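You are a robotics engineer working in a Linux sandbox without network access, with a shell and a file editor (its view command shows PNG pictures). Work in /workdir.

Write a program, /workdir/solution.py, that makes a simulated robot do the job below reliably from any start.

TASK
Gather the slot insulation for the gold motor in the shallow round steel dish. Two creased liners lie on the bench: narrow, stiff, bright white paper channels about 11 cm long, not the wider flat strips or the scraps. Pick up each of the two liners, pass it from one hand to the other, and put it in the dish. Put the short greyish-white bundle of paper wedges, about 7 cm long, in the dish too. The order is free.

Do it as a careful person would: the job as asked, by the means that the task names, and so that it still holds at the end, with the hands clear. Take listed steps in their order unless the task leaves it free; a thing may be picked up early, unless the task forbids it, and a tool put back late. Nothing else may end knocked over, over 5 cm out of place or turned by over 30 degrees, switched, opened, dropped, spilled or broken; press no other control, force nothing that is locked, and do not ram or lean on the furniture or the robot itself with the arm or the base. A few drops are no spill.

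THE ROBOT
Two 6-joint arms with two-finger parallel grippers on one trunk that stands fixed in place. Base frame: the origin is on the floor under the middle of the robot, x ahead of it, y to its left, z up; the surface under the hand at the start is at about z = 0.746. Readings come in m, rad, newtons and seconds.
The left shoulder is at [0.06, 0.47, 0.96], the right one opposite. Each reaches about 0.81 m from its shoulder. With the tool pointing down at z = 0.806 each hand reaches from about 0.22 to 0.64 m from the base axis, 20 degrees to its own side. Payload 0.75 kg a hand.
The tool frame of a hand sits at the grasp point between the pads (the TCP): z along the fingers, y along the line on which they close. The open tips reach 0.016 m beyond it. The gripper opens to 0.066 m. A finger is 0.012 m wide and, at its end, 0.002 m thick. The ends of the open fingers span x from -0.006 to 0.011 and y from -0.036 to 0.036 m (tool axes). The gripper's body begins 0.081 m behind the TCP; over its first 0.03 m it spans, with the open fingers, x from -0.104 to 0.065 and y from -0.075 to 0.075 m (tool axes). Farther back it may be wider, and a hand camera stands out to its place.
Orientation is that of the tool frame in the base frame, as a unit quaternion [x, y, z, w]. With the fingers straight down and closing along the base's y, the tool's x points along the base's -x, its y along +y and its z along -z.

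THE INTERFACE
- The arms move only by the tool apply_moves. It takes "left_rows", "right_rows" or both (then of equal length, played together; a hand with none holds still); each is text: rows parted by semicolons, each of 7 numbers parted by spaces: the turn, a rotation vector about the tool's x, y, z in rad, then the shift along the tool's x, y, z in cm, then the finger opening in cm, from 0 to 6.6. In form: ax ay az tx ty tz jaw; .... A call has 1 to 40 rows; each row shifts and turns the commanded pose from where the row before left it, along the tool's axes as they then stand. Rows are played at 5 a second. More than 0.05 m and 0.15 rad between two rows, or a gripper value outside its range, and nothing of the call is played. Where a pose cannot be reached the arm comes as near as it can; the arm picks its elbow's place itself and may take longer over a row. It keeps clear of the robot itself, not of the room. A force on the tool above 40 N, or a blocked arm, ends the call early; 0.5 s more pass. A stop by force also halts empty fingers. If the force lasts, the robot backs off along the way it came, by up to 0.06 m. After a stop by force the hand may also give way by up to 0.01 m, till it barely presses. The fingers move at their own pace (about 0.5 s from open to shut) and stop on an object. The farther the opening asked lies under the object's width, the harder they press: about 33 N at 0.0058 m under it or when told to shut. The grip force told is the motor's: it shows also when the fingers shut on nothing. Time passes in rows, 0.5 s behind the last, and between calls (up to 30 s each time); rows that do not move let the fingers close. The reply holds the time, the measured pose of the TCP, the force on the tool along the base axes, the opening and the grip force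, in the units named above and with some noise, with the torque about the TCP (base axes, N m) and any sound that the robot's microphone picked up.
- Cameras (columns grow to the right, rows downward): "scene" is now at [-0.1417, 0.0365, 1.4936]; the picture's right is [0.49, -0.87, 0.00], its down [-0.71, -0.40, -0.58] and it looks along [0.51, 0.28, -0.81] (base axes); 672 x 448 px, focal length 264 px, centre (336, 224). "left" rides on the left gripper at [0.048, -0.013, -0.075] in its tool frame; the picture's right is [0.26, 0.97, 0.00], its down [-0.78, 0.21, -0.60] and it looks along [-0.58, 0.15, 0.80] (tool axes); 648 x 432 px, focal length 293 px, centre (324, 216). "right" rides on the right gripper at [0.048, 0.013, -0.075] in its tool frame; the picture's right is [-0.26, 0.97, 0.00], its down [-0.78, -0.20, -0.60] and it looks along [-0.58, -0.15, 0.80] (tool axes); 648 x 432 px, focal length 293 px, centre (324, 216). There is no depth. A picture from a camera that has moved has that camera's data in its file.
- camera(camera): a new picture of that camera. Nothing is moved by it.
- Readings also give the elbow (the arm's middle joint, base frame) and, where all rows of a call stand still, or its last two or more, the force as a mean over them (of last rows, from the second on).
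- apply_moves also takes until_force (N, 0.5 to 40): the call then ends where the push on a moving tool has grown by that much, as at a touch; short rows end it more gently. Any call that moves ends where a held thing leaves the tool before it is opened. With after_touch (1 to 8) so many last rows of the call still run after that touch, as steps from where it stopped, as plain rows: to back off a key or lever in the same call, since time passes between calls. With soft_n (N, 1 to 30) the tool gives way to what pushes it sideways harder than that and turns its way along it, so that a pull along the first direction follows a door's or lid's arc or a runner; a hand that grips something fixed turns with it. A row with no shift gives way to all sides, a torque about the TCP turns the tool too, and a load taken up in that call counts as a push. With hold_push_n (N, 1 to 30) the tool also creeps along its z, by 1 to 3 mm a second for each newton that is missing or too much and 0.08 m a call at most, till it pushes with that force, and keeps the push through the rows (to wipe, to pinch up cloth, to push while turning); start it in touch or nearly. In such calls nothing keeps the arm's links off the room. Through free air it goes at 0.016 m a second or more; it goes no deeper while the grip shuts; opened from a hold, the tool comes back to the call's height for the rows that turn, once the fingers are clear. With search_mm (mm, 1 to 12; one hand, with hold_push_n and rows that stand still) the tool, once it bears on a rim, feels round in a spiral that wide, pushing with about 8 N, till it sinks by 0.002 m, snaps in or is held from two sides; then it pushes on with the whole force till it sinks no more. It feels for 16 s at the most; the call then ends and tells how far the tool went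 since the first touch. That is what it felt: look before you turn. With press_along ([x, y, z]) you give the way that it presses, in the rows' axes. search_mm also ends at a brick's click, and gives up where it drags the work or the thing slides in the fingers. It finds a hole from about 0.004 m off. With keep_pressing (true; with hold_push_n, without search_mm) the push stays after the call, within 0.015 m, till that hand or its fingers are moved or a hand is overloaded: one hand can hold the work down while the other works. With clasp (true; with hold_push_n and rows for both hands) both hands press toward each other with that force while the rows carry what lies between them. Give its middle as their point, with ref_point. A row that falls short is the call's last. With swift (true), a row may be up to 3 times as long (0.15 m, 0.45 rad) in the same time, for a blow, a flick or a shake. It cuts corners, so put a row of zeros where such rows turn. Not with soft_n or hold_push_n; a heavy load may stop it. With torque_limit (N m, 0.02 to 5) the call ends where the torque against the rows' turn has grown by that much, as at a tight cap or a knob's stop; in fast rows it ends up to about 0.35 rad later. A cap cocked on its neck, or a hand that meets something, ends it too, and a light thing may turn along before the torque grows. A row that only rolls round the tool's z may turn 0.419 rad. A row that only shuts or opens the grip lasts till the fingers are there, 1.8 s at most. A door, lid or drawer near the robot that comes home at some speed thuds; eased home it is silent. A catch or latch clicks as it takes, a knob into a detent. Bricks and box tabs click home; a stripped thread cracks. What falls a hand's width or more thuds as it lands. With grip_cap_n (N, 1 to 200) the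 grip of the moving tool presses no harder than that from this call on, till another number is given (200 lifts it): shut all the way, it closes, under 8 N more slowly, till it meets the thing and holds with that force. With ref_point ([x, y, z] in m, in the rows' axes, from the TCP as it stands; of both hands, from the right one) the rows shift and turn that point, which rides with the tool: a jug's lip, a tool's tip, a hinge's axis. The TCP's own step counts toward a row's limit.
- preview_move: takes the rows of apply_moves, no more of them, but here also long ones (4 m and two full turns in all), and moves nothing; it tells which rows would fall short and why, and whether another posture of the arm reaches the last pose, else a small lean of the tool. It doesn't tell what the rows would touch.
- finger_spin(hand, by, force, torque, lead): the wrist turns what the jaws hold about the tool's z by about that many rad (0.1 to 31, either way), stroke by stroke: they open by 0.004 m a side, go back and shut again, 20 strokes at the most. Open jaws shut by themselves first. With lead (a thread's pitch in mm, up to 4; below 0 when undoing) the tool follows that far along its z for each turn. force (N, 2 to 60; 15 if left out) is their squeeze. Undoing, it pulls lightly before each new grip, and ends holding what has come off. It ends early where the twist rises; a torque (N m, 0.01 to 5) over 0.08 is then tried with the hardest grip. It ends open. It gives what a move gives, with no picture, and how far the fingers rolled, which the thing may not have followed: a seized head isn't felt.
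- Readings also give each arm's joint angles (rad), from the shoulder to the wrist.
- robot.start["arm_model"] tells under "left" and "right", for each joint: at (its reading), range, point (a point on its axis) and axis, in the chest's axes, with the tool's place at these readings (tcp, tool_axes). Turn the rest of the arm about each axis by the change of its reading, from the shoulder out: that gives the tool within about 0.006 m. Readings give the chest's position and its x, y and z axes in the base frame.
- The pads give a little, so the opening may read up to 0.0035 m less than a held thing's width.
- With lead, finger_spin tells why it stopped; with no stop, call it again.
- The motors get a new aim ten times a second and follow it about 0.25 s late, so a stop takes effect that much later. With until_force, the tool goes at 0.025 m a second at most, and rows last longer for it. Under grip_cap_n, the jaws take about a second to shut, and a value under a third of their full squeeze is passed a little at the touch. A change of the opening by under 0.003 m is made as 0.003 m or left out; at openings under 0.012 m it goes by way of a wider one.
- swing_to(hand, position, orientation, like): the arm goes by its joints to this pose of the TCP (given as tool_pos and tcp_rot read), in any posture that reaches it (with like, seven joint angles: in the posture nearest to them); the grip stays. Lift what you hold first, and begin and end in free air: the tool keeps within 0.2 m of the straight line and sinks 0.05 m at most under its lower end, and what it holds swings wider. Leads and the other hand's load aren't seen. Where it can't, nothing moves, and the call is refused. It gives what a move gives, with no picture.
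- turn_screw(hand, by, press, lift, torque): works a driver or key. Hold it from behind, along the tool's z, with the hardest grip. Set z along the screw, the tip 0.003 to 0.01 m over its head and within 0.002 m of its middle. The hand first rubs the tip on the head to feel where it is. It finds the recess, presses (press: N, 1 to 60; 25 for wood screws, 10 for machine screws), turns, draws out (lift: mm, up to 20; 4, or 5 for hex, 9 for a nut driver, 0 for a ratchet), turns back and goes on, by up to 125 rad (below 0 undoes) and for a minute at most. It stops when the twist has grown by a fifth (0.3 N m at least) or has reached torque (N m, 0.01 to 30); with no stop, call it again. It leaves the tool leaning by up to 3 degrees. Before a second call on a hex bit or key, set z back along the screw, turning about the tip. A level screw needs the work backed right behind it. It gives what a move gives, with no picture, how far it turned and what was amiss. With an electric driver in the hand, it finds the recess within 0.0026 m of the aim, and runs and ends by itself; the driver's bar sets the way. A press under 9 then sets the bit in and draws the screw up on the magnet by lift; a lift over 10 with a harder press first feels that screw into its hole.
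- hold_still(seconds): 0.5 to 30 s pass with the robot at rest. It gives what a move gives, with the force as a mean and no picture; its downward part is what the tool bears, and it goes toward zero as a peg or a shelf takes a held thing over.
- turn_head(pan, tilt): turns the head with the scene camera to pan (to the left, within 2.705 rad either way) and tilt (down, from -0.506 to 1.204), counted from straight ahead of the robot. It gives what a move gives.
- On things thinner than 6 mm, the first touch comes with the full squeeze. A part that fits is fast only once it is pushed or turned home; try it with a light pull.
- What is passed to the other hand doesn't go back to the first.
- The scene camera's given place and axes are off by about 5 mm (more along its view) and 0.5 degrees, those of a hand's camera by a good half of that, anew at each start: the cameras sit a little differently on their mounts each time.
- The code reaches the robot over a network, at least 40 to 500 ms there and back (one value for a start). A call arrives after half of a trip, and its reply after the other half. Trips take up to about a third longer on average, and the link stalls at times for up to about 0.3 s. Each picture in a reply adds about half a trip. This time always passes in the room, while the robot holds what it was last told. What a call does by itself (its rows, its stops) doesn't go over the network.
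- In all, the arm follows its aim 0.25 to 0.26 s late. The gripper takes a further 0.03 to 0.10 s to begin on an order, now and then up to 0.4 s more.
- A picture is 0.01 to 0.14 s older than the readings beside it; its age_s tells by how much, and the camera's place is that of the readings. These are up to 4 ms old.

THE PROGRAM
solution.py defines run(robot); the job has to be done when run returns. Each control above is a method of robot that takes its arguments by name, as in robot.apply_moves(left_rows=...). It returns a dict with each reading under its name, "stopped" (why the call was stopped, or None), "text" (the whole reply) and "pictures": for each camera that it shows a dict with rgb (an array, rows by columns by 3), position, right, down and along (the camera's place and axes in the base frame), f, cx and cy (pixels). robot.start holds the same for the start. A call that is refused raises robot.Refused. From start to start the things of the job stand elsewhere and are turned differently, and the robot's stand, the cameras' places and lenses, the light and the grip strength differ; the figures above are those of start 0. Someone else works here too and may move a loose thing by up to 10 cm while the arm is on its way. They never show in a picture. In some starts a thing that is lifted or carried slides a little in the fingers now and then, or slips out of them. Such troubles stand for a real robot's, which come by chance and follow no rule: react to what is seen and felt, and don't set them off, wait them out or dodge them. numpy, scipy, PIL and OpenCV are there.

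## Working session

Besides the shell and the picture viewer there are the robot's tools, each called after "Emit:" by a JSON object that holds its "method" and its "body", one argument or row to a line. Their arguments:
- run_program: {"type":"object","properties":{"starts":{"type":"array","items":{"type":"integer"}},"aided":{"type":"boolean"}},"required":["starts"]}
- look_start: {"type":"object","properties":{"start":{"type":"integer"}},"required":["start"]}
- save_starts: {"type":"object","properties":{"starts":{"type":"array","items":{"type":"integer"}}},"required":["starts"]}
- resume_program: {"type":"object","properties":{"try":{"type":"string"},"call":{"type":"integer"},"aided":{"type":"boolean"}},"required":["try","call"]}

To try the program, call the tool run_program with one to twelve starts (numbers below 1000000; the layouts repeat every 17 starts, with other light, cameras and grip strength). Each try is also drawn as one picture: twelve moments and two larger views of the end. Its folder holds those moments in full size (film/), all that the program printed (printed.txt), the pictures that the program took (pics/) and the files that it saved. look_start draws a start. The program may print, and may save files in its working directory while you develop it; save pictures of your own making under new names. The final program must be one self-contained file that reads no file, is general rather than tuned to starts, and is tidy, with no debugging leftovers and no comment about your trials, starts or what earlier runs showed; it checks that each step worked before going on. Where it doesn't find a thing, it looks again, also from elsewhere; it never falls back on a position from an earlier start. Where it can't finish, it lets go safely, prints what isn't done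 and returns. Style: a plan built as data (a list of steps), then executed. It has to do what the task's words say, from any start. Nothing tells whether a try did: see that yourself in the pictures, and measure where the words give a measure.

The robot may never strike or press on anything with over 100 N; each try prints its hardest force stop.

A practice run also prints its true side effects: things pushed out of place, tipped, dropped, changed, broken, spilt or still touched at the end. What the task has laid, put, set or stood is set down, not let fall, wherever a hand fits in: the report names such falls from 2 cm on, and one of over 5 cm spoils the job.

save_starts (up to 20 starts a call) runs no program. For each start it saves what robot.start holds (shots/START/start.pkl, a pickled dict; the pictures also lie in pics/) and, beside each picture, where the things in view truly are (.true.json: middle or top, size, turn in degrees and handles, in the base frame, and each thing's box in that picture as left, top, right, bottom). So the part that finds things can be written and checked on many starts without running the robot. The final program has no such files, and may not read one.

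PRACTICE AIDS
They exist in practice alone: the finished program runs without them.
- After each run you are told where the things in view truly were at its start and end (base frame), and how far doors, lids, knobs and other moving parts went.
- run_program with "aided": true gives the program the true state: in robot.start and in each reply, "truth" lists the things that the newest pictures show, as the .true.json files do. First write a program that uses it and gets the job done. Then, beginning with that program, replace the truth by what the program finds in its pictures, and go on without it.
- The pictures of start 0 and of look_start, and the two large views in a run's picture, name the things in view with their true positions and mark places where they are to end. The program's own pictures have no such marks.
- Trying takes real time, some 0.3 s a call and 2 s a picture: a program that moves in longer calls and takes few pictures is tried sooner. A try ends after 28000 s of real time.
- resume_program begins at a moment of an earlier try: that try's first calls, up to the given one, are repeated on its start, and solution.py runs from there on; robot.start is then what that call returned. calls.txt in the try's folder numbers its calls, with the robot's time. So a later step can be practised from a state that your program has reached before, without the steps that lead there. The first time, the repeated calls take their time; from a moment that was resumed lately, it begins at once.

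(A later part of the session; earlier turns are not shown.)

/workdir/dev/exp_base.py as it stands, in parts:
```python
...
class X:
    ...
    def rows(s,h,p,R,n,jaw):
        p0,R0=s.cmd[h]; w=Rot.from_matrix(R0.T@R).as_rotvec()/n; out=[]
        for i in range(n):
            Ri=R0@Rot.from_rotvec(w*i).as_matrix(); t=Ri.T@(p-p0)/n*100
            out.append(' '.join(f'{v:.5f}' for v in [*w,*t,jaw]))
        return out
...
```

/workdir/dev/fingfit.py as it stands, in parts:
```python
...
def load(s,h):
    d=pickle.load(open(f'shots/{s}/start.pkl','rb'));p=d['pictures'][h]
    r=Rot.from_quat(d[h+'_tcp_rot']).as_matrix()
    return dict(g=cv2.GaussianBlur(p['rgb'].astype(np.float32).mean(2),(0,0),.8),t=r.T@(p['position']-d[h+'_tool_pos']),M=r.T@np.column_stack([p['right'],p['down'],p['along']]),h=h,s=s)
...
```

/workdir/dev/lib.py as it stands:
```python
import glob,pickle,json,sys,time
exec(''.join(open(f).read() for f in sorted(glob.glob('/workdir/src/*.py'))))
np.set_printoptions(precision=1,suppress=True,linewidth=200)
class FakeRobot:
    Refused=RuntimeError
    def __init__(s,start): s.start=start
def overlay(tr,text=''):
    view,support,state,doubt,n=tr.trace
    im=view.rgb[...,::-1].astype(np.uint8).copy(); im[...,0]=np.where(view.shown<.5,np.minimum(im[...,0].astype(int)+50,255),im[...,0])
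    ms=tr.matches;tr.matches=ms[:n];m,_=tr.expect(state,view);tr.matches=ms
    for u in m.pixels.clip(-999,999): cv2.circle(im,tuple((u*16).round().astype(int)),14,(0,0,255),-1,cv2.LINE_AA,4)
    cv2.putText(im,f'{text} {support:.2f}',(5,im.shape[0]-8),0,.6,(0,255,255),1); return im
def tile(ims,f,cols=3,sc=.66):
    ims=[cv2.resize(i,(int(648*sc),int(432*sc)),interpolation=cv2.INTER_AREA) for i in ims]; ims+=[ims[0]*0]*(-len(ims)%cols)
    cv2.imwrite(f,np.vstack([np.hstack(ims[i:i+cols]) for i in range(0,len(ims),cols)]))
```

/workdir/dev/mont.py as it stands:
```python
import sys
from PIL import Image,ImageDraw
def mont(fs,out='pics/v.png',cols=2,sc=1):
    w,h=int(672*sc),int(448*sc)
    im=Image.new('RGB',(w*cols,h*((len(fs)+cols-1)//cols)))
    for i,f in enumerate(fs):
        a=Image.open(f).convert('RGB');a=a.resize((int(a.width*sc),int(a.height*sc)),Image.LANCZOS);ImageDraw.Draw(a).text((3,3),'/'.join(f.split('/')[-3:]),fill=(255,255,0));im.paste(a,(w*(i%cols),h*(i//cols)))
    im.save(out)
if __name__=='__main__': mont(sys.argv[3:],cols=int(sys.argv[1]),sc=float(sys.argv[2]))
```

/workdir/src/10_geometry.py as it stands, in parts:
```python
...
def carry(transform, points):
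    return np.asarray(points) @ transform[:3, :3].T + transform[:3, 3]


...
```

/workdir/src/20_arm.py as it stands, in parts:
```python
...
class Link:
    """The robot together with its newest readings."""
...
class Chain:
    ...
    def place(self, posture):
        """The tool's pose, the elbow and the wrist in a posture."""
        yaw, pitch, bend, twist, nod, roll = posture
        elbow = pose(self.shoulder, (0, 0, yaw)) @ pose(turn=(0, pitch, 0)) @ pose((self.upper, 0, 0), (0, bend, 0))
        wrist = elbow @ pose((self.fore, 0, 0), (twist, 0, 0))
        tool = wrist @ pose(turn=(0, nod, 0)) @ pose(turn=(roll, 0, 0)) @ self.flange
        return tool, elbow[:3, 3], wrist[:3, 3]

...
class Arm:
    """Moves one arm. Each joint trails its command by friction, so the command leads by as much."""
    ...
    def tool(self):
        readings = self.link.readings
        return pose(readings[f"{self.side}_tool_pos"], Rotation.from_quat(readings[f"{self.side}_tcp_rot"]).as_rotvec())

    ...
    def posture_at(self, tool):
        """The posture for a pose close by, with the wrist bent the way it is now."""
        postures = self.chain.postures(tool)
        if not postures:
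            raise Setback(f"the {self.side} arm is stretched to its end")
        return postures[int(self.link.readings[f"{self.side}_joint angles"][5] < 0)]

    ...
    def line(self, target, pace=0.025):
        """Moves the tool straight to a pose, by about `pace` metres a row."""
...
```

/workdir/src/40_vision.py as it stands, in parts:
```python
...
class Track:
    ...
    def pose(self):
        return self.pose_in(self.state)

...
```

Emit:
{"method": "run_program", "body": {
  "starts": [1],
  "aided": true
}}

```text
start 1: the program ran to its end; ended at 262 s after 138 calls; force stops 0; side effects: none; picture: runs/006_start1/film.png
truly, at the start (base frame, m): creased slot liner middle [0.387, 0.096, 0.746], turned -20.0 degrees; steel parts dish middle [0.531, -0.024, 0.763], turned -94.0 degrees; creased slot liner middle [0.292, -0.048, 0.746], turned -61.0 degrees; short wedge bundle middle [0.415, -0.241, 0.749], turned 83.0 degrees; open varnish can middle [0.547, -0.364, 0.827], turned 103.0 degrees; paper scrap middle [0.541, 0.111, 0.743], turned 83.0 degrees; paper scrap middle [0.585, -0.175, 0.743], turned 83.0 degrees; paper offcut middle [0.608, -0.149, 0.742], its own corners [[0.595, -0.142, 0.742], [0.595, -0.158, 0.742], [0.621, -0.157, 0.742], [0.62, -0.141, 0.742]], 100% lying open; red wire offcut middle [0.629, -0.233, 0.744], turned 83.0 degrees; white wire offcut middle [0.508, -0.481, 0.743], turned 83.0 degrees; paper scrap middle [0.586, 0.3, 0.743], turned 83.0 degrees; flat steel bar middle [0.569, -0.47, 0.747], turned 137.0 degrees
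truly, at the end (base frame, m): creased slot liner middle [0.542, -0.028, 0.759], turned 140.0 degrees; steel parts dish middle [0.531, -0.024, 0.763], turned -94.0 degrees; creased slot liner middle [0.523, -0.014, 0.759], turned 138.0 degrees; short wedge bundle middle [0.415, -0.241, 0.749], turned 83.0 degrees; open varnish can middle [0.547, -0.364, 0.827], turned 103.0 degrees; flat liner blank middle [0.39, -0.605, 0.743], its own corners [[0.415, -0.552, 0.742], [0.381, -0.547, 0.742], [0.365, -0.658, 0.742], [0.398, -0.663, 0.742]], 100% lying open; white wire offcut middle [0.508, -0.481, 0.743], turned 83.0 degrees; wooden tamping stick middle [0.501, -0.615, 0.749], turned 68.0 degrees; flat steel bar middle [0.569, -0.47, 0.747], turned 137.0 degrees; flat liner blank middle [0.374, -0.739, 0.743], its own corners [[0.395, -0.684, 0.742], [0.361, -0.682, 0.742], [0.353, -0.794, 0.742], [0.387, -0.796, 0.742]], 100% lying open
ey 0 dish [527.4 -24.9 753. ] can [ 544. -366.  750.] [380.6  92.2] [ 419.1 -242.5]
156s pick_up left 1
   travel left arch 0.0 off [0.3 0.6 0.7] [-43.5 -50.1  74.9  -0.2  64.8  66.3]
   #18 liner ok 0.87 d [  9.2   2.  -14.3] r [-0.2  0.1  1.5] skew [ 0.8 -1.4 -0.2] sz [-0.2  0.5] play [-0.  -0.  -0.1]
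   #19 liner ok 0.98 d [  4.3   0.2 -10.2] r [-0.5 -0.6  2.2] skew [ 2.3 -3.1  0.2] sz [-0.4  0.3] play [0.4 0.  0.3]
   #20 liner ok 0.96 d [ 4.  -0.7 -9.7] r [-1.1 -1.   2. ] skew [ 2.6 -3.5 -0.2] sz [-0.3 -0.5] play [ 0.6 -0.2  0.3]
   touch [-1.1 -0.2 -0.6]
   #21 liner ok 0.94 d [ 4.1 -1.1 -9.6] r [-1.5 -1.3  2.1] skew [ 2.6 -3.6 -0.3] sz [-0.3 -1. ] play [ 0.5 -0.4  0.1]
   closed left 14.5 7.8
   #22 liner NO 0.49 d [-0.9 -0.   0.8] r [-0.2 -0.2  0. ] skew [ 0. -0. -0.] sz [-0.  -0.7] play [ 0.   0.  -0.1]
189s hand_over right 1
   meet [340.  -0. 970.] 15.0 lean -24.0
   travel left arch 0.0 off [-0.9 -1.6  1.7] [-44.9 -54.  105.8  36.2 -57.4  68.8]
   #23 liner NO 0.0 d [-0.  0.  0.] r [0. 0. 0.] skew [0. 0. 0.] sz [0. 0.] play [0. 0. 0.]
   travel right arch 0.08 off [-1.5 -0.6 11.1] [ 40.6 -63.5 122.2 -44.4 -68.  110.5]
   mount right None
   #24 liner ok 0.96 d [29.8  3.3  3.7] r [0.6 2.9 1.8] skew [-0.4  0.  -0.5] sz [-0.2  0.1] play [ 0.1 -0.  -0. ]
   #25 liner ok 0.91 d [30.1  5.7  4.8] r [-0.3  3.   1.2] skew [-0.9  0.6 -1.1] sz [-0.2  1.2] play [ 0.  -0.1 -0.2]
   #26 liner ok 0.86 d [30.   6.3  3.9] r [-1.2  3.4  1.1] skew [-0.2  0.9 -1.5] sz [0.1 0.3] play [ 0.   0.2 -0.3]
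   take [ 0.7 -0.3  0.5] [0.1 0.1 0.1]
   closed right 14.2 8.1
   travel left arch 0.0 off [-1.1  0.5  3.4] [  0.  -96.1  92.5   0.1  93.   -0.1]
228s put_in_dish right 1
   travel right arch 0.0 off [-0.9 -0.  -4.1] [ 40.3 -44.6  65.8   5.9  45.3 -12.8]
   #27 dish ok 0.74 d [ 3.7 -4.  -3.1] r [ 0.4  0.1 -0. ] skew [ 0.7  2.1 -0.4] sz [ 0.3 -4.1] play [-0.  0. -0.]
   #28 liner NO 0.54 d [-0.2 -0.3 -0.3] r [-0.1 -0.7 -0.4] skew [0. 0. 0.] sz [ 0.  -0.2] play [0.  0.3 0. ]
   #29 dish ok 0.72 d [ 3.9 -1.3 -1.3] r [0.7 0.2 0. ] skew [ 0.3  1.1 -2.1] sz [ 0.9 -9.1] play [ 0.2 -0.1  0. ]
   #30 dish ok 0.66 d [ 6.7  2.2 -1.5] r [ 1.3  0.6 -0. ] skew [ 0.3 -0.2 -1.9] sz [  2.  -10.1] play [ 1.4 -0.1 -0.9]
   placed [  7.8   6.  -18.7] wanted [ 9.2  7.7 -3.7] [ 40.9 -20.6  42.2   7.1  43.7 -10.8]
Setback in put_in_dish: the right arm fell short
250s withdraw
   travel right arch 0.08 off [ 1.   0.5 -3. ] [ -0.1 -95.3  92.9   0.2  92.6   0.2]
Not in the dish: wedge bundle.
```

```bash
cd /workdir && head -45 runs/006_start1/printed.txt; cat > dev/ov.py <<'E'
import sys,glob,cv2,numpy as np
run=sys.argv[1];cols=int(sys.argv[2]);sc=float(sys.argv[3]);ns=[]
for a in sys.argv[4:]:
    p=list(map(int,a.split('-')));ns+=range(p[0],p[-1]+1)
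fs=sorted(glob.glob(f'runs/{run}*/**/ov*.jpg',recursive=True))
if ns: fs=[f for f in fs if int(f[-7:-4]) in ns]
ims=[cv2.resize(cv2.imread(f),(int(648*sc),int(432*sc)),interpolation=cv2.INTER_AREA) for f in fs];ims+=[ims[0]*0]*(-len(ims)%cols)
cv2.imwrite('pics/v.png',np.vstack([np.hstack(ims[i:i+cols]) for i in range(0,len(ims),cols)]))
E
python3 dev/ov.py 006_start1 4 .6 1-16; ls runs/006_start1 | head -20
```

```text
0s get_ready
4s survey
   survey 0 dish [528.  -25.6 752.8] can [ 544. -366.  750.] [288.  -49.4] [380.6  92.2] [ 419.4 -242.6]
5s pick_up left 1
   travel left arch 0.0 off [ -0.4   1.6 -11.8] [-43.5 -48.2  74.2  -0.1  65.2  66.9]
   mount left [-0.8  0.8 -0.7]
   #1 liner ok 0.87 d [  8.6   1.6 -12.6] r [-0.2  0.2  1.7] skew [ 0.8 -1.7 -0.2] sz [-0.2  0.6] play [-0.  -0.  -0.1]
   #2 liner ok 0.95 d [  4.7  -0.1 -10.9] r [-0.6 -0.6  2.4] skew [ 2.1 -3.   0.3] sz [-0.2  0.5] play [ 0.5 -0.   0.1]
   #3 liner ok 0.97 d [  3.9  -0.8 -10.5] r [-0.9 -1.1  2.5] skew [ 2.4 -3.3  0.3] sz [-0.1 -0.1] play [0.7 0.1 0.2]
   touch [ 0.4 -0.5  0.6]
   #4 liner ok 0.96 d [  3.7  -1.  -10.4] r [-1.4 -1.3  2.7] skew [ 2.5 -3.4  0.4] sz [-0.2 -0.4] play [ 0.5 -0.1  0.3]
   closed left 26.7 6.6
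Setback in pick_up: the left hand missed the liner
35s withdraw
   travel left arch 0.0 off [ 0.5 -0.8 -1.8] [  0.1 -95.2  92.6  -0.3  93.    0.2]
48s survey
   survey 0 dish [527.9 -25.4 752.9] can [ 544. -366.  750.] [288.1 -49.2] [380.6  92.2] [ 419.2 -242.5]
49s pick_up left 0
   travel left arch 0.0 off [ 0.9  0.6 -0.8] [-60.4 -28.9  36.6  -0.1  82.4  90.3]
   #5 liner ok 0.88 d [  7.5  -0.9 -12.6] r [ 0.1 -0.2  0.6] skew [ 0.4 -1.8 -0.1] sz [-0.2  0.1] play [-0.  -0.  -0.1]
   #6 liner ok 0.97 d [ 1.2 -2.8 -9.5] r [0.5 0.8 0.8] skew [ 1.1 -4.6 -0.1] sz [ 0.4 -0.4] play [ 0.7 -0.2 -0.4]
   #7 liner ok 0.95 d [  0.8  -3.7 -10.1] r [0.9 1.2 0.8] skew [ 1.  -4.7 -0.3] sz [ 0.4 -0.5] play [ 0.5 -0.4 -0.1]
   touch [ 0.4  0.8 -0.3]
   #8 liner ok 0.97 d [  0.8  -4.1 -10.3] r [1.3 1.4 0.8] skew [ 0.9 -4.7 -0.5] sz [ 0.4 -0.6] play [ 0.2 -0.3 -0. ]
   closed left 14.2 7.8
   #9 liner ok 0.56 d [-1.  -0.1  0.3] r [-0.5 -0.7  0.3] skew [ 0.  0. -0.] sz [-0.  -0.2] play [ 0.   0.1 -0. ]
81s hand_over right 0
   meet [340.  -0. 970.] 15.0 lean -24.0
   travel left arch 0.08 off [ 2.4 -2.1  2.1] [-44.4 -54.  105.3  36.6 -56.8  68. ]
   #10 liner NO 0.0 d [ 5.5 -0.8 -5.7] r [0. 0. 0.] skew [0. 0. 0.] sz [0. 0.] play [0. 0. 0.]
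   travel right arch 0.08 off [ -2.8   0.1 -10.9] [ 40.3 -60.9 121.8 -45.5 -67.3 111.4]
   mount right None
   #11 liner ok 0.65 d [16.8 -2.5  3.4] r [-0.2 -0.   2. ] skew [-0.1  0.9 -1.1] sz [ 0.  -0.9] play [ 0.1 -0.   0. ]
   #12 liner ok 0.72 d [24.7  0.9  4.3] r [-0.9  3.2  0.9] skew [-0.3  0.5 -1.9] sz [ 0.1 -1.1] play [-0.1 -0.2 -0.1]
   #13 liner ok 0.79 d [30.6  6.6  3.5] r [1.8 4.7 1.6] skew [-0.3  1.  -1.1] sz [-0.   0.6] play [-0.   0.2 -0.4]
   take [-0.6 -0.5 -0.1] [ 0.  -0.1  0.1]
   closed right 14.2 7.8
   travel left arch 0.0 off [-2.3  1.5  3.6] [  0.2 -96.4  92.7   0.1  92.9   0.7]
119s put_in_dish right 0
   travel right arch 0.0 off [-0.6  1.6 -0.3] [ 43.1 -45.3  66.3   4.3  45.1  -9.3]
   #14 dish ok 0.77 d [ 2.6 -4.2 -3.2] r [ 0.4  0.1 -0. ] skew [ 0.9  1.8 -0.5] sz [ 0.3 -3.3] play [-0.  0. -0.]
   #15 liner NO 0.0 d [ 0.  0. -0.] r [0. 0. 0.] skew [0. 0. 0.] sz [0. 0.] play [0. 0. 0.]
   #16 dish ok 0.77 d [ 4.2 -0.8 -1.4] r [0.8 0.3 0. ] skew [ 0.5  0.7 -1.4] sz [ 0.9 -8.2] play [ 0.4 -0.1  0. ]
   #17 dish ok 0.74 d [ 6.9  0.9 -1.4] r [ 1.4  1.1 -0. ] skew [ 0.9 -0.2 -1.5] sz [ 1.4 -7.5] play [ 1.3  0.3 -0.5]
   placed [ -6.   -9.2 -15.7] wanted [-9.2 -7.7 -3.7] [ 42.9 -21.   43.5   5.7  41.7  -9. ]
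calls.txt
film
film.png
log.pkl
ov001.jpg
ov002.jpg
ov003.jpg
ov004.jpg
ov005.jpg
ov006.jpg
ov007.jpg
ov008.jpg
ov009.jpg
ov010.jpg
ov011.jpg
ov012.jpg
ov013.jpg
ov014.jpg
ov015.jpg
ov016.jpg
```

View /workdir/pics/v.png

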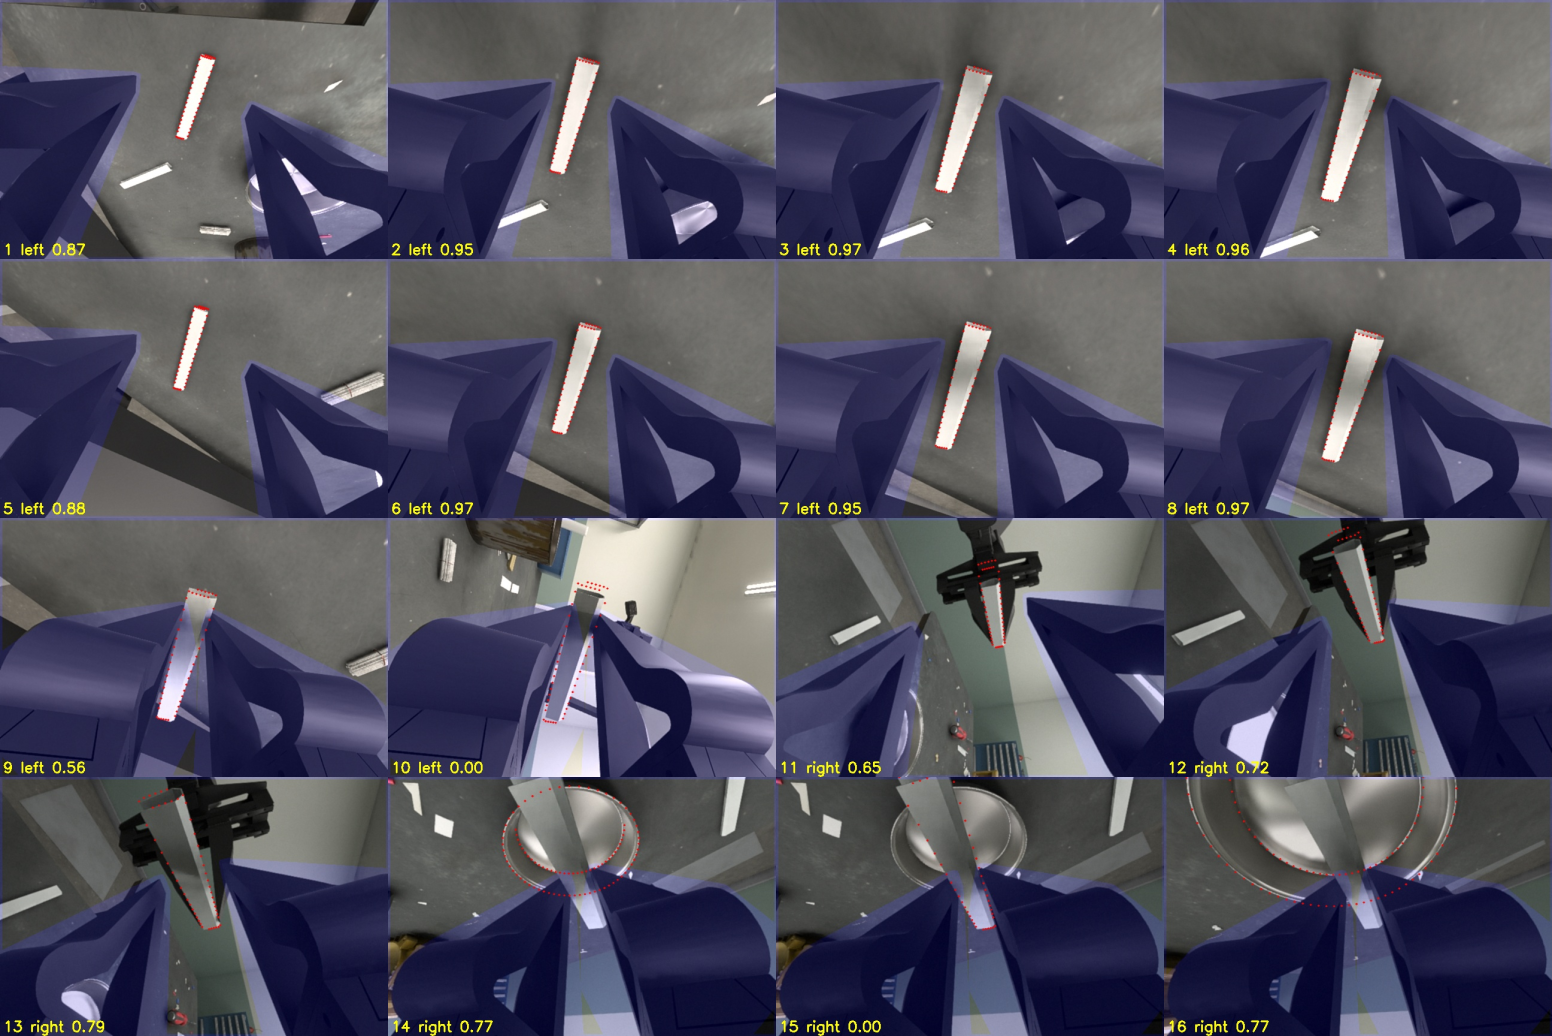

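```bash
cd /workdir && cat > dev/calls.py <<'E'
import sys,pickle,glob,numpy as np
L=pickle.load(open(glob.glob(f'runs/{sys.argv[1]}*/log.pkl')[0],'rb'))
np.set_printoptions(precision=1,suppress=True,linewidth=200)
for a in sys.argv[2:]:
    p=list(map(int,a.rstrip('t').split('-')))
    for i in range(p[0],min(p[-1]+1,len(L))):
        n,k,r=L[i]
        if isinstance(r,str): print(i,n,'REFUSED',r);continue
        if n=='camera': print(i,'camera',k['camera']);continue
        h='left' if 'left_rows' in k or k.get('hand')=='left' else 'right';rows=k.get(h+'_rows','').split(';')
        print(i,n,h,len(rows),rows[-1].split()[-1:] ,r['time_s'],np.array(r[h+'_tool_pos'])*1e3,'F',np.array(r[h+'_ft_force']),'w',r[h+'_grip_width'],r[h+'_grip_force'],r.get('stopped'))
        if a.endswith('t'): print('    ',[l for l in r['text'].split('\n') if not l.startswith(('left_','right_','chest','head','time'))])
E
python3 dev/calls.py 006_start1 10-20 126-131 132-134t; ls runs/006_start1/pics | grep png | tail -22 | tr '\n' ' '
```

```text
10 apply_moves left 3 ['3.700000'] 19.0 [397.7 127.6 767.9] F [-11.7  12.9   2.6] w 0.0371 0.1 None
11 apply_moves left 3 ['3.700000'] 20.4 [398.7 126.5 767.9] F [-6.8  8.3  0.9] w 0.0371 0.0 None
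12 camera left
13 apply_moves left 3 ['3.700000'] 22.3 [399.2 124.  764.9] F [ 2.8 -3.2  5.8] w 0.0371 0.1 None
14 apply_moves left 2 ['3.700000'] 23.4 [398.7 124.3 762.7] F [ 3.  -3.5  5.6] w 0.0371 0.0 None
15 apply_moves left 2 ['3.700000'] 24.5 [398.8 124.5 760.6] F [ 2.2 -3.2  5.2] w 0.0371 0.0 None
16 apply_moves left 2 ['3.700000'] 25.6 [398.4 125.1 757.7] F [-0.6  1.5  6.8] w 0.0371 0.3 None
17 apply_moves left 2 ['3.700000'] 26.7 [398.6 125.  757.7] F [-2.3  0.7 10.2] w 0.0374 0.9 None
18 apply_moves left 2 ['3.700000'] 27.8 [398.8 124.9 757.7] F [ 0.6 -0.3 11.3] w 0.0377 2.2 None
19 apply_moves left 1 ['3.700000'] 28.7 [398.8 124.9 757.7] F [0.1 1.1 8.9] w 0.0377 2.2 None
20 camera left
126 camera right
127 apply_moves right 4 ['0.000000'] 242.5 [540.4 -32.6 778.5] F [-20.6 -18.1   4. ] w 0.0142 7.8 None
128 apply_moves right 2 ['0.000000'] 243.6 [540.6 -31.6 778.6] F [-2.9 -2.3  5.8] w 0.0142 7.4 None
129 apply_moves right 2 ['0.000000'] 244.7 [539.8 -31.7 776.8] F [-13.  -12.6   6.4] w 0.0142 7.9 None
130 apply_moves right 1 ['0.000000'] 245.6 [539.8 -31.7 776.7] F [-18.8 -17.2   6.7] w 0.0142 8.4 None
131 apply_moves right 2 ['2.220000'] 247.3 [540.  -32.  776.9] F [ 2.3  1.6 -0.8] w 0.0223 0.1 None
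132 apply_moves right 11 ['2.220000'] 250.2 [536.4 -33.5 852.4] F [ 0.4 -1.1 -8.9] w 0.0223 0.0 None
     ["right joints allow a turn about the tool's z of: [3.142, -2.793]"]
133 apply_moves left 2 ['6.600000'] 251.2 [ 329.7  470.6 1080.8] F [-0.1 -0.1  6. ] w 0.0661 0.0 None
     ["left joints allow a turn about the tool's z of: [2.967, -2.967]"]
134 swing_to left 1 [] 252.2 [ 329.7  470.6 1080.8] F [-0.1  0.1  5.7] w 0.0661 0.1 None
     []
062_left.png 065_right.png 067_right.png 070_right.png 081_right.png 082_right.png 084_right.png 086_right.png 105_scene.png 107_left.png 110_left.png 114_left.png 123_left.png 127_left.png 129_left.png 132_right.png 135_right.png 137_right.png 147_right.png 148_right.png 150_right.png 153_right.png 
```

View /workdir/runs/006_start1/film.png

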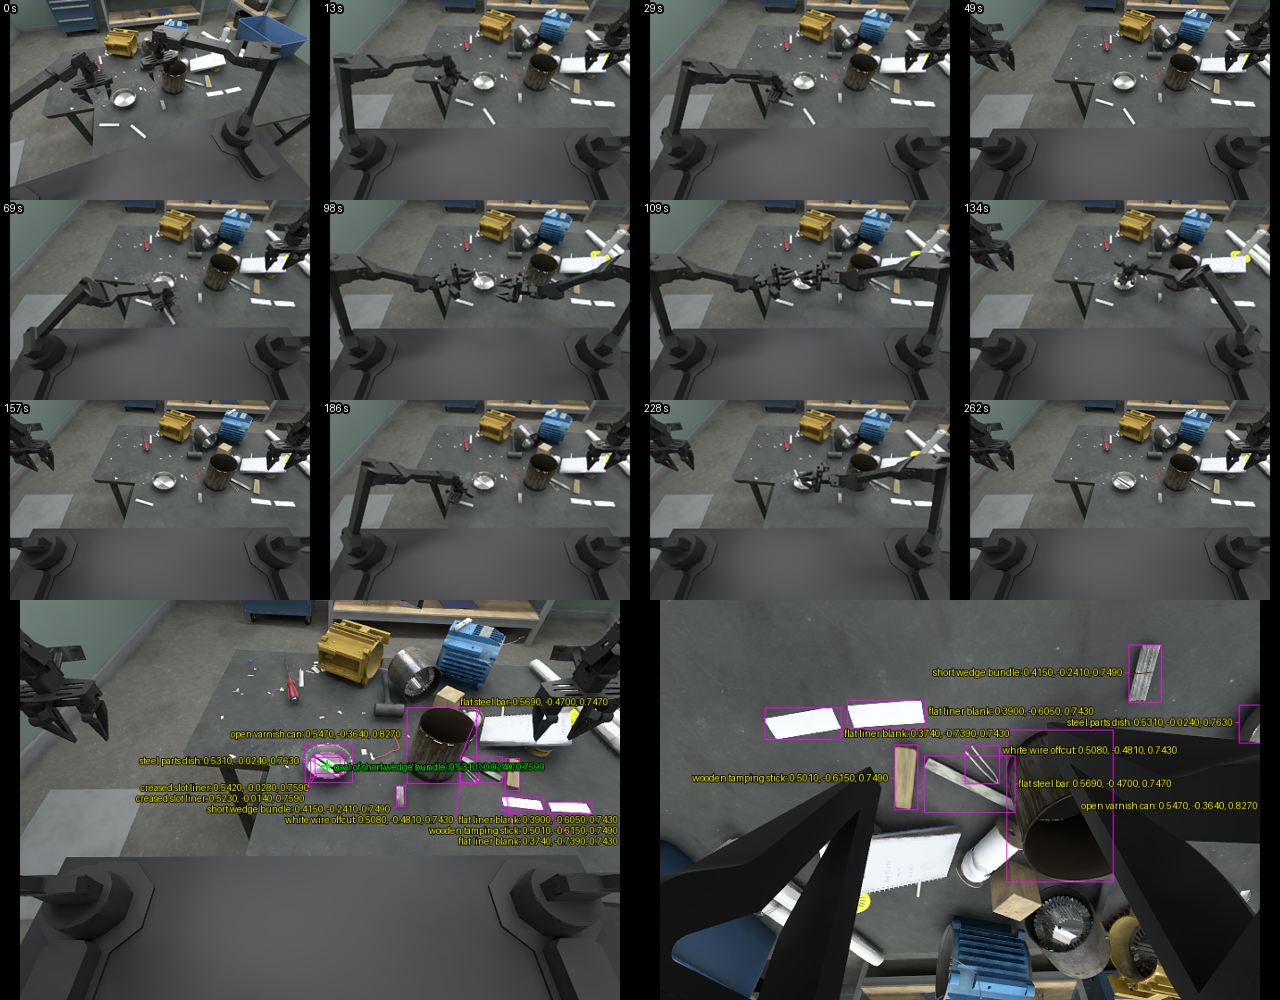

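```bash
cd /workdir && cat > dev/lag.py <<'E'
from lib import *
L=pickle.load(open(glob.glob(f'runs/{sys.argv[1]}*/log.pkl')[0],'rb'));link=Link(FakeRobot(L[0][2]));A={s:Arm(link,s) for s in('left','right')}
lo,hi=map(int,sys.argv[2].split('-'))
np.set_printoptions(precision=0)
for i,(n,k,r) in enumerate(L):
    if isinstance(r,str): continue
    before={h:A[h].posture for h in A}
    link.readings.update(r)
    if n=='swing_to': A[k['hand']].command=pose(k['position'],Rotation.from_quat(k['orientation']).as_rotvec());h=k['hand']
    elif n=='apply_moves':
        h='left' if 'left_rows' in k else 'right'
        for row in k[h+'_rows'].split(';'):
            v=np.array(row.split(),float);A[h].command=A[h].command@pose(v[3:6]/100,v[:3])
    else: continue
    a=A[h]
    if lo<=i<=hi: print(i,h[0],len(k.get(h+'_rows','').split(';')),'pos',a.tool[:3,3]*1e3,'moved',(a.posture-before[h])*1e3,'lag',(a.posture_at(a.command)-a.posture)*1e3,(a.command-a.tool)[:3,3]*1e3,a.width)
E
python3 dev/lag.py 006_start1 54-80; python3 dev/lag.py 006_start1 116-132; python3 dev/calls.py 006_start1 21t; python3 dev/mont.py 3 .8 runs/006_start1/pics/{086,093,094,095,147,150,153}_right.png 2>/dev/null || ls runs/006_start1/pics/*png | wc -l
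```

```text
55 r 6 pos [366.  -8. 975.] moved [  30.  103. -187.  -59.   19.   82.] lag [  3.  -3. -14.   2.   1.  -1.] [1. 3. 7.] 0.036
57 r 3 pos [374.  -3. 975.] moved [ -8.   1. -49. -75.  58.  48.] lag [ -3.  -4. -15.  -0.  -0.  -1.] [4. 1. 7.] 0.036
58 r 2 pos [374.  -3. 975.] moved [-1. -0. -2. -4.  3.  1.] lag [ -2.  -3. -13.   3.  -3.  -2.] [3. 1. 7.] 0.0142
59 l 2 pos [376.  21. 970.] moved [ 1.  1.  1.  0. -2.  3.] lag [ -1. -10.   8. -10.  -7.   3.] [-1.  1.  4.] 0.0374
60 l 6 pos [366.  95. 974.] moved [ 150. -121.  219.  124. -136.   -3.] lag [  5. -39.   7.  -4.  -9.   6.] [-0.  3. 18.] 0.0374
61 l 34 pos [ 328.  472. 1084.] moved [  629.  -622.  -439.  -762.  2749. -1172.] lag [  0. -25. -14.  -5.   5.  -9.] [-2. -1. 11.] 0.0661
62 l 1 pos [ 329.  471. 1080.] moved [ -1.  11.   0.   0.   0. -13.] lag [-3.  4. -3. -2.  0.  1.] [ 1. -1. -0.] 0.0661
63 r 30 pos [474. -68. 888.] moved [   14.   115.  -548.  1006.  1773. -2352.] lag [  1.  -5. -11.   3.  -1.  -6.] [2. 3. 7.] 0.0142
66 r 10 pos [519. -23. 829.] moved [  -2.  298. -338.   27.   11.  -16.] lag [-5. -9. -9.  5. -4. -2.] [5. 1. 9.] 0.0142
68 r 6 pos [521. -21. 792.] moved [  2.  76. -21.  -2. -47.  20.] lag [  2.  -9. -10.  -3.  -7.   4.] [ 3.  4. 10.] 0.0142
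70 r 4 pos [525. -18. 778.] moved [ -2.  44. -40.   0.  -4.   2.] lag [ -4. -17.   6.   0. -17.  -1.] [ 5.  1. 10.] 0.0142
71 r 2 pos [525. -18. 776.] moved [-0.  3.  2.  1. -4. -1.] lag [ -3. -15.   5.   0. -18.  -1.] [ 5.  1. 10.] 0.0142
72 r 2 pos [526. -18. 776.] moved [ 0.  2. -1. -2. -7.  0.] lag [ -4. -12.   5.   3. -15.  -2.] [4. 1. 7.] 0.0142
73 r 2 pos [527. -17. 775.] moved [-0.  3. -2.  1. -6.  0.] lag [ -3. -11.   7.   2. -14.  -3.] [3. 0. 6.] 0.0142
74 r 1 pos [527. -18. 775.] moved [-0. -1.  2.  0. -2. -0.] lag [ -3. -16.   5.   1.  -6.  -2.] [3. 0. 9.] 0.0142
75 r 2 pos [526. -18. 774.] moved [ 1.  1. -0. -3.  2.  2.] lag [ -4. -16.   5.   4.  -8.  -4.] [ 4.  0. 10.] 0.0223
76 r 11 pos [522. -24. 842.] moved [  -3. -101.  -51.  -16.  202.   25.] lag [ -1. -55. -18.  -3.   7.   3.] [ 7.  5. 42.] 0.0223
77 l 2 pos [ 329.  471. 1080.] moved [0. 0. 0. 0. 0. 0.] lag [-3.  4. -3. -2.  1. -1.] [ 1. -1. -0.] 0.0661
78 l 1 pos [ 329.  471. 1080.] moved [0. 0. 0. 0. 0. 0.] lag [-3.  4. -3. -2.  1. -1.] [ 1. -1. -0.] 0.0661
79 r 2 pos [523. -24. 842.] moved [ 0. -2.  2. -3. -2.  2.] lag [ -1. -54. -20.   0.   9.   2.] [ 7.  5. 42.] 0.0302
80 r 1 pos [523. -24. 842.] moved [0. 0. 0. 0. 0. 0.] lag [ -1. -54. -20.   0.   9.   2.] [ 7.  5. 42.] 0.0302
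116 l 2 pos [371.  19. 972.] moved [0. 0. 0. 0. 0. 0.] lag [  5. -39.   3.  -1. -12.  -2.] [ 1.  2. 22.] 0.0374
117 l 6 pos [363.  94. 975.] moved [ 154. -119.  219.  125. -140.   -4.] lag [  6. -34.   3.   2. -11.   3.] [-0.  3. 17.] 0.0374
118 l 35 pos [ 329.  471. 1084.] moved [  630.  -617.  -450.  -756.  2765. -1200.] lag [  6. -24. -12.  -5.   3.  -2.] [-2.  0. 10.] 0.0661
119 l 1 pos [ 330.  471. 1081.] moved [ 1.  6.  2. -2. -2. -1.] lag [-2.  5. -0. -0.  2.  2.] [ 0. -0. -1.] 0.0661
120 r 30 pos [491. -86. 883.] moved [  -54.   107.  -584.   935.  1844. -2354.] lag [ -3.  -2. -21.  -1.   6.  -4.] [5. 2. 9.] 0.0142
123 r 10 pos [540. -40. 830.] moved [   2.  300. -361.   11.   24.   -2.] lag [ 2. -8. -9.  9. -4. -3.] [1. 5. 9.] 0.0142
125 r 6 pos [540. -37. 792.] moved [  3.  69.  -4.  11. -59.  18.] lag [  6.  -6. -12.  -2. -11.  13.] [2. 7. 9.] 0.0142
127 r 4 pos [540. -33. 778.] moved [  5.  47. -51.  -3.  16.  20.] lag [  6.  -3. -16.  -2.  -1.   6.] [2. 6. 8.] 0.0142
128 r 2 pos [541. -32. 779.] moved [ 1.  0.  0.  1. -5. -1.] lag [  5.   1. -16.  -3.  -1.   6.] [2. 5. 5.] 0.0142
129 r 2 pos [540. -32. 777.] moved [ 1.  1.  3.  1. -3. -0.] lag [  4.   4. -19.  -3.  -2.   6.] [2. 5. 5.] 0.0142
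130 r 1 pos [540. -32. 777.] moved [ 0.  0. -0.  0. -0. -0.] lag [  4.   0. -19.  -3.   1.   6.] [2. 5. 7.] 0.0142
131 r 2 pos [540. -32. 777.] moved [-1. -0. -0.  1.  1. -3.] lag [  5.   1. -19.  -4.   0.   9.] [2. 5. 6.] 0.0223
132 r 11 pos [536. -34. 852.] moved [  3. -99. -77. -24. 211.  38.] lag [  2. -52. -18.   3.   1.   1.] [ 5.  7. 41.] 0.0223
21 apply_moves left 2 ['0.000000'] 35.3 [394.6 126.2 757. ] F [-3.5  1.9 16.1] w 0.0267 6.6 None
     ["left joints allow a turn about the tool's z of: [1.92, -4.014]"]
36
```

```bash
cd /workdir && cat > dev/lagfit.py <<'E'
from lib import *
import matplotlib; matplotlib.use('Agg'); import matplotlib.pyplot as plt
fig,ax=plt.subplots(2,3,figsize=(16,9));ax=ax.ravel()
for ci,f in enumerate(sum([sorted(glob.glob(f'runs/{a}*/log.pkl')) for a in sys.argv[1:]],[])):
  L=pickle.load(open(f,'rb'));link=Link(FakeRobot(L[0][2]));A={s:Arm(link,s) for s in('left','right')};D=[[] for j in range(6)]
  for i,(n,k,r) in enumerate(L):
    if isinstance(r,str): continue
    link.readings.update(r)
    if n=='swing_to': A[k['hand']].command=pose(k['position'],Rotation.from_quat(k['orientation']).as_rotvec());continue
    if n!='apply_moves': continue
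    h='left' if 'left_rows' in k else 'right';a=A[h];b=getattr(a,'last',a.posture)
    for row in k[h+'_rows'].split(';'):
        v=np.array(row.split(),float);a.command=a.command@pose(v[3:6]/100,v[:3])
    p=a.last=a.posture;mv=p-b;lag=(a.posture_at(a.command)-p)*1e3;T,e,w=a.chain.place(p);hand=carry(T,(0,0,-.1));R=lambda q:norm((q-a.chain.shoulder)[:2])
    X=[R(w),(R(e)+R(w)+R(hand))/3,(R(w)+R(hand))/2-R(e),T[2,2],T[2,2],T[2,2]]
    for j in range(6):
        if abs(mv[j])>.003: D[j].append((X[j],lag[j],mv[j]>0,abs(mv[j])>.03,h=='left'))
  for j in range(6):
    d=np.array(D[j],float)
    for sg,c in((1,'r'),(0,'b')):
        q=d[d[:,2]==sg];ax[j].scatter(q[:,0],q[:,1],c=c,s=6+q[:,3]*30,marker='ox+^sv*D'[ci%8],alpha=.6)
for a in ax:a.grid()
plt.tight_layout();plt.savefig('pics/v.png',dpi=90)
E
python3 dev/lagfit.py 006; ls runs/006_start1/pics/*png | tr '\n' ' ' | sed 's/runs.006_start1.pics.//g'
```

```text
000_left.png 000_right.png 000_scene.png 005_scene.png 008_left.png 010_left.png 015_left.png 025_left.png 037_scene.png 040_left.png 042_left.png 046_left.png 055_left.png 059_left.png 062_left.png 065_right.png 067_right.png 070_right.png 081_right.png 082_right.png 084_right.png 086_right.png 105_scene.png 107_left.png 110_left.png 114_left.png 123_left.png 127_left.png 129_left.png 132_right.png 135_right.png 137_right.png 147_right.png 148_right.png 150_right.png 153_right.png Traceback (most recent call last):
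  File "/workdir/dev/lagfit.py", line 2, in <module>
    import matplotlib; matplotlib.use('Agg'); import matplotlib.pyplot as plt
    ^^^^^^^^^^^^^^^^^
ModuleNotFoundError: No module named 'matplotlib'
```

View /workdir/pics/v.png

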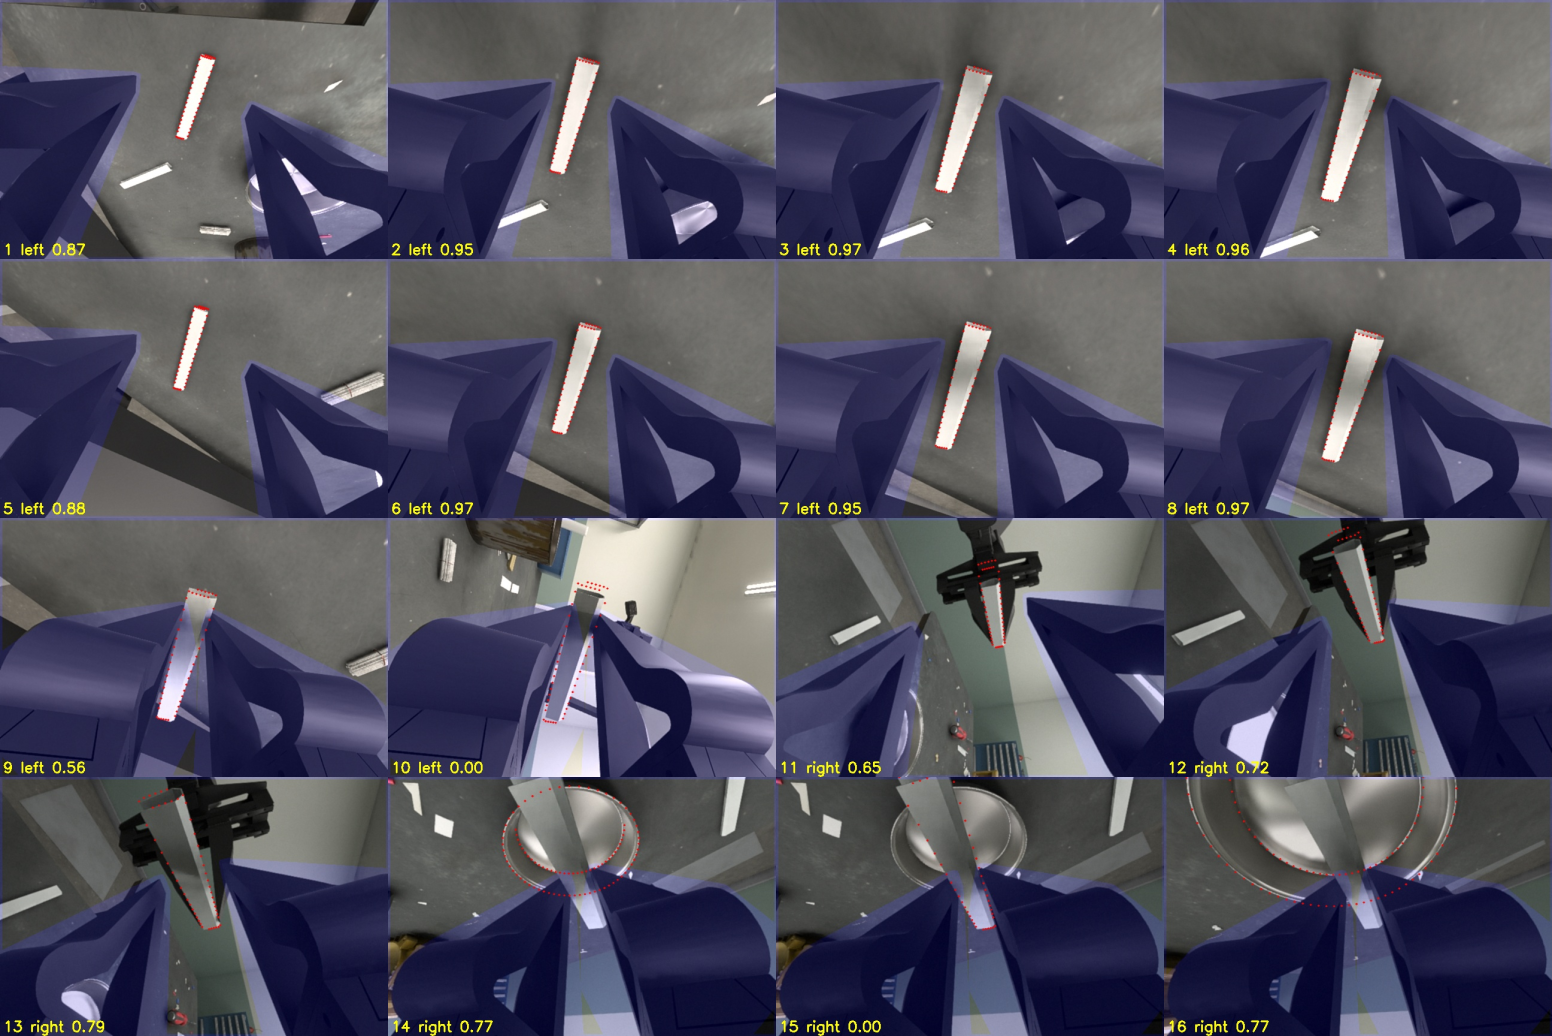

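```bash
cd /workdir && python3 - <<'E'
s=open('dev/lagfit.py').read()
s=s.replace("import matplotlib; matplotlib.use('Agg'); import matplotlib.pyplot as plt\nfig,ax=plt.subplots(2,3,figsize=(16,9));ax=ax.ravel()","""XR=[(.2,.65),(.1,.55),(.15,.45),(-1.05,.1),(-1.05,.1),(-1.05,.1)];YR=[(-15,15),(-80,30),(-40,30),(-20,20),(-30,30),(-20,20)]
ax=[np.full((400,500,3),255,np.uint8) for j in range(6)]
P=lambda j,x,y:(int((x-XR[j][0])/np.ptp(XR[j])*500),int(400-(y-YR[j][0])/np.ptp(YR[j])*400))
for j in range(6):
    for y in range(-80,40,10): cv2.line(ax[j],P(j,-2,y),P(j,2,y),(200,)*3 if y else (0,0,0));cv2.putText(ax[j],str(y),P(j,XR[j][0],y),0,.4,(0,0,0))
    for x in np.arange(-1,1,.1): cv2.putText(ax[j],f'{x:.1f}',P(j,x,YR[j][0]),0,.4,(0,0,0))""")
s=s[:s.index("  for j in range(6):\n    d=np")]+"""  for j in range(6):
    for x,y,sg,big,l in D[j]: cv2.circle(ax[j],P(j,x,y),2+2*int(big),(0,0,255) if sg else (255,0,0),-1 if l else 1)
cv2.imwrite('pics/v.png',np.vstack([np.hstack(ax[:3]),np.hstack(ax[3:])]))
"""
open('dev/lagfit.py','w').write(s)
E
python3 dev/lagfit.py 006; cp pics/v.png pics/v1.png;  python3 dev/mont.py 3 .8 runs/006_start1/pics/{081,084,086,147,150,153}_right.png
```

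```text
(no output)
```

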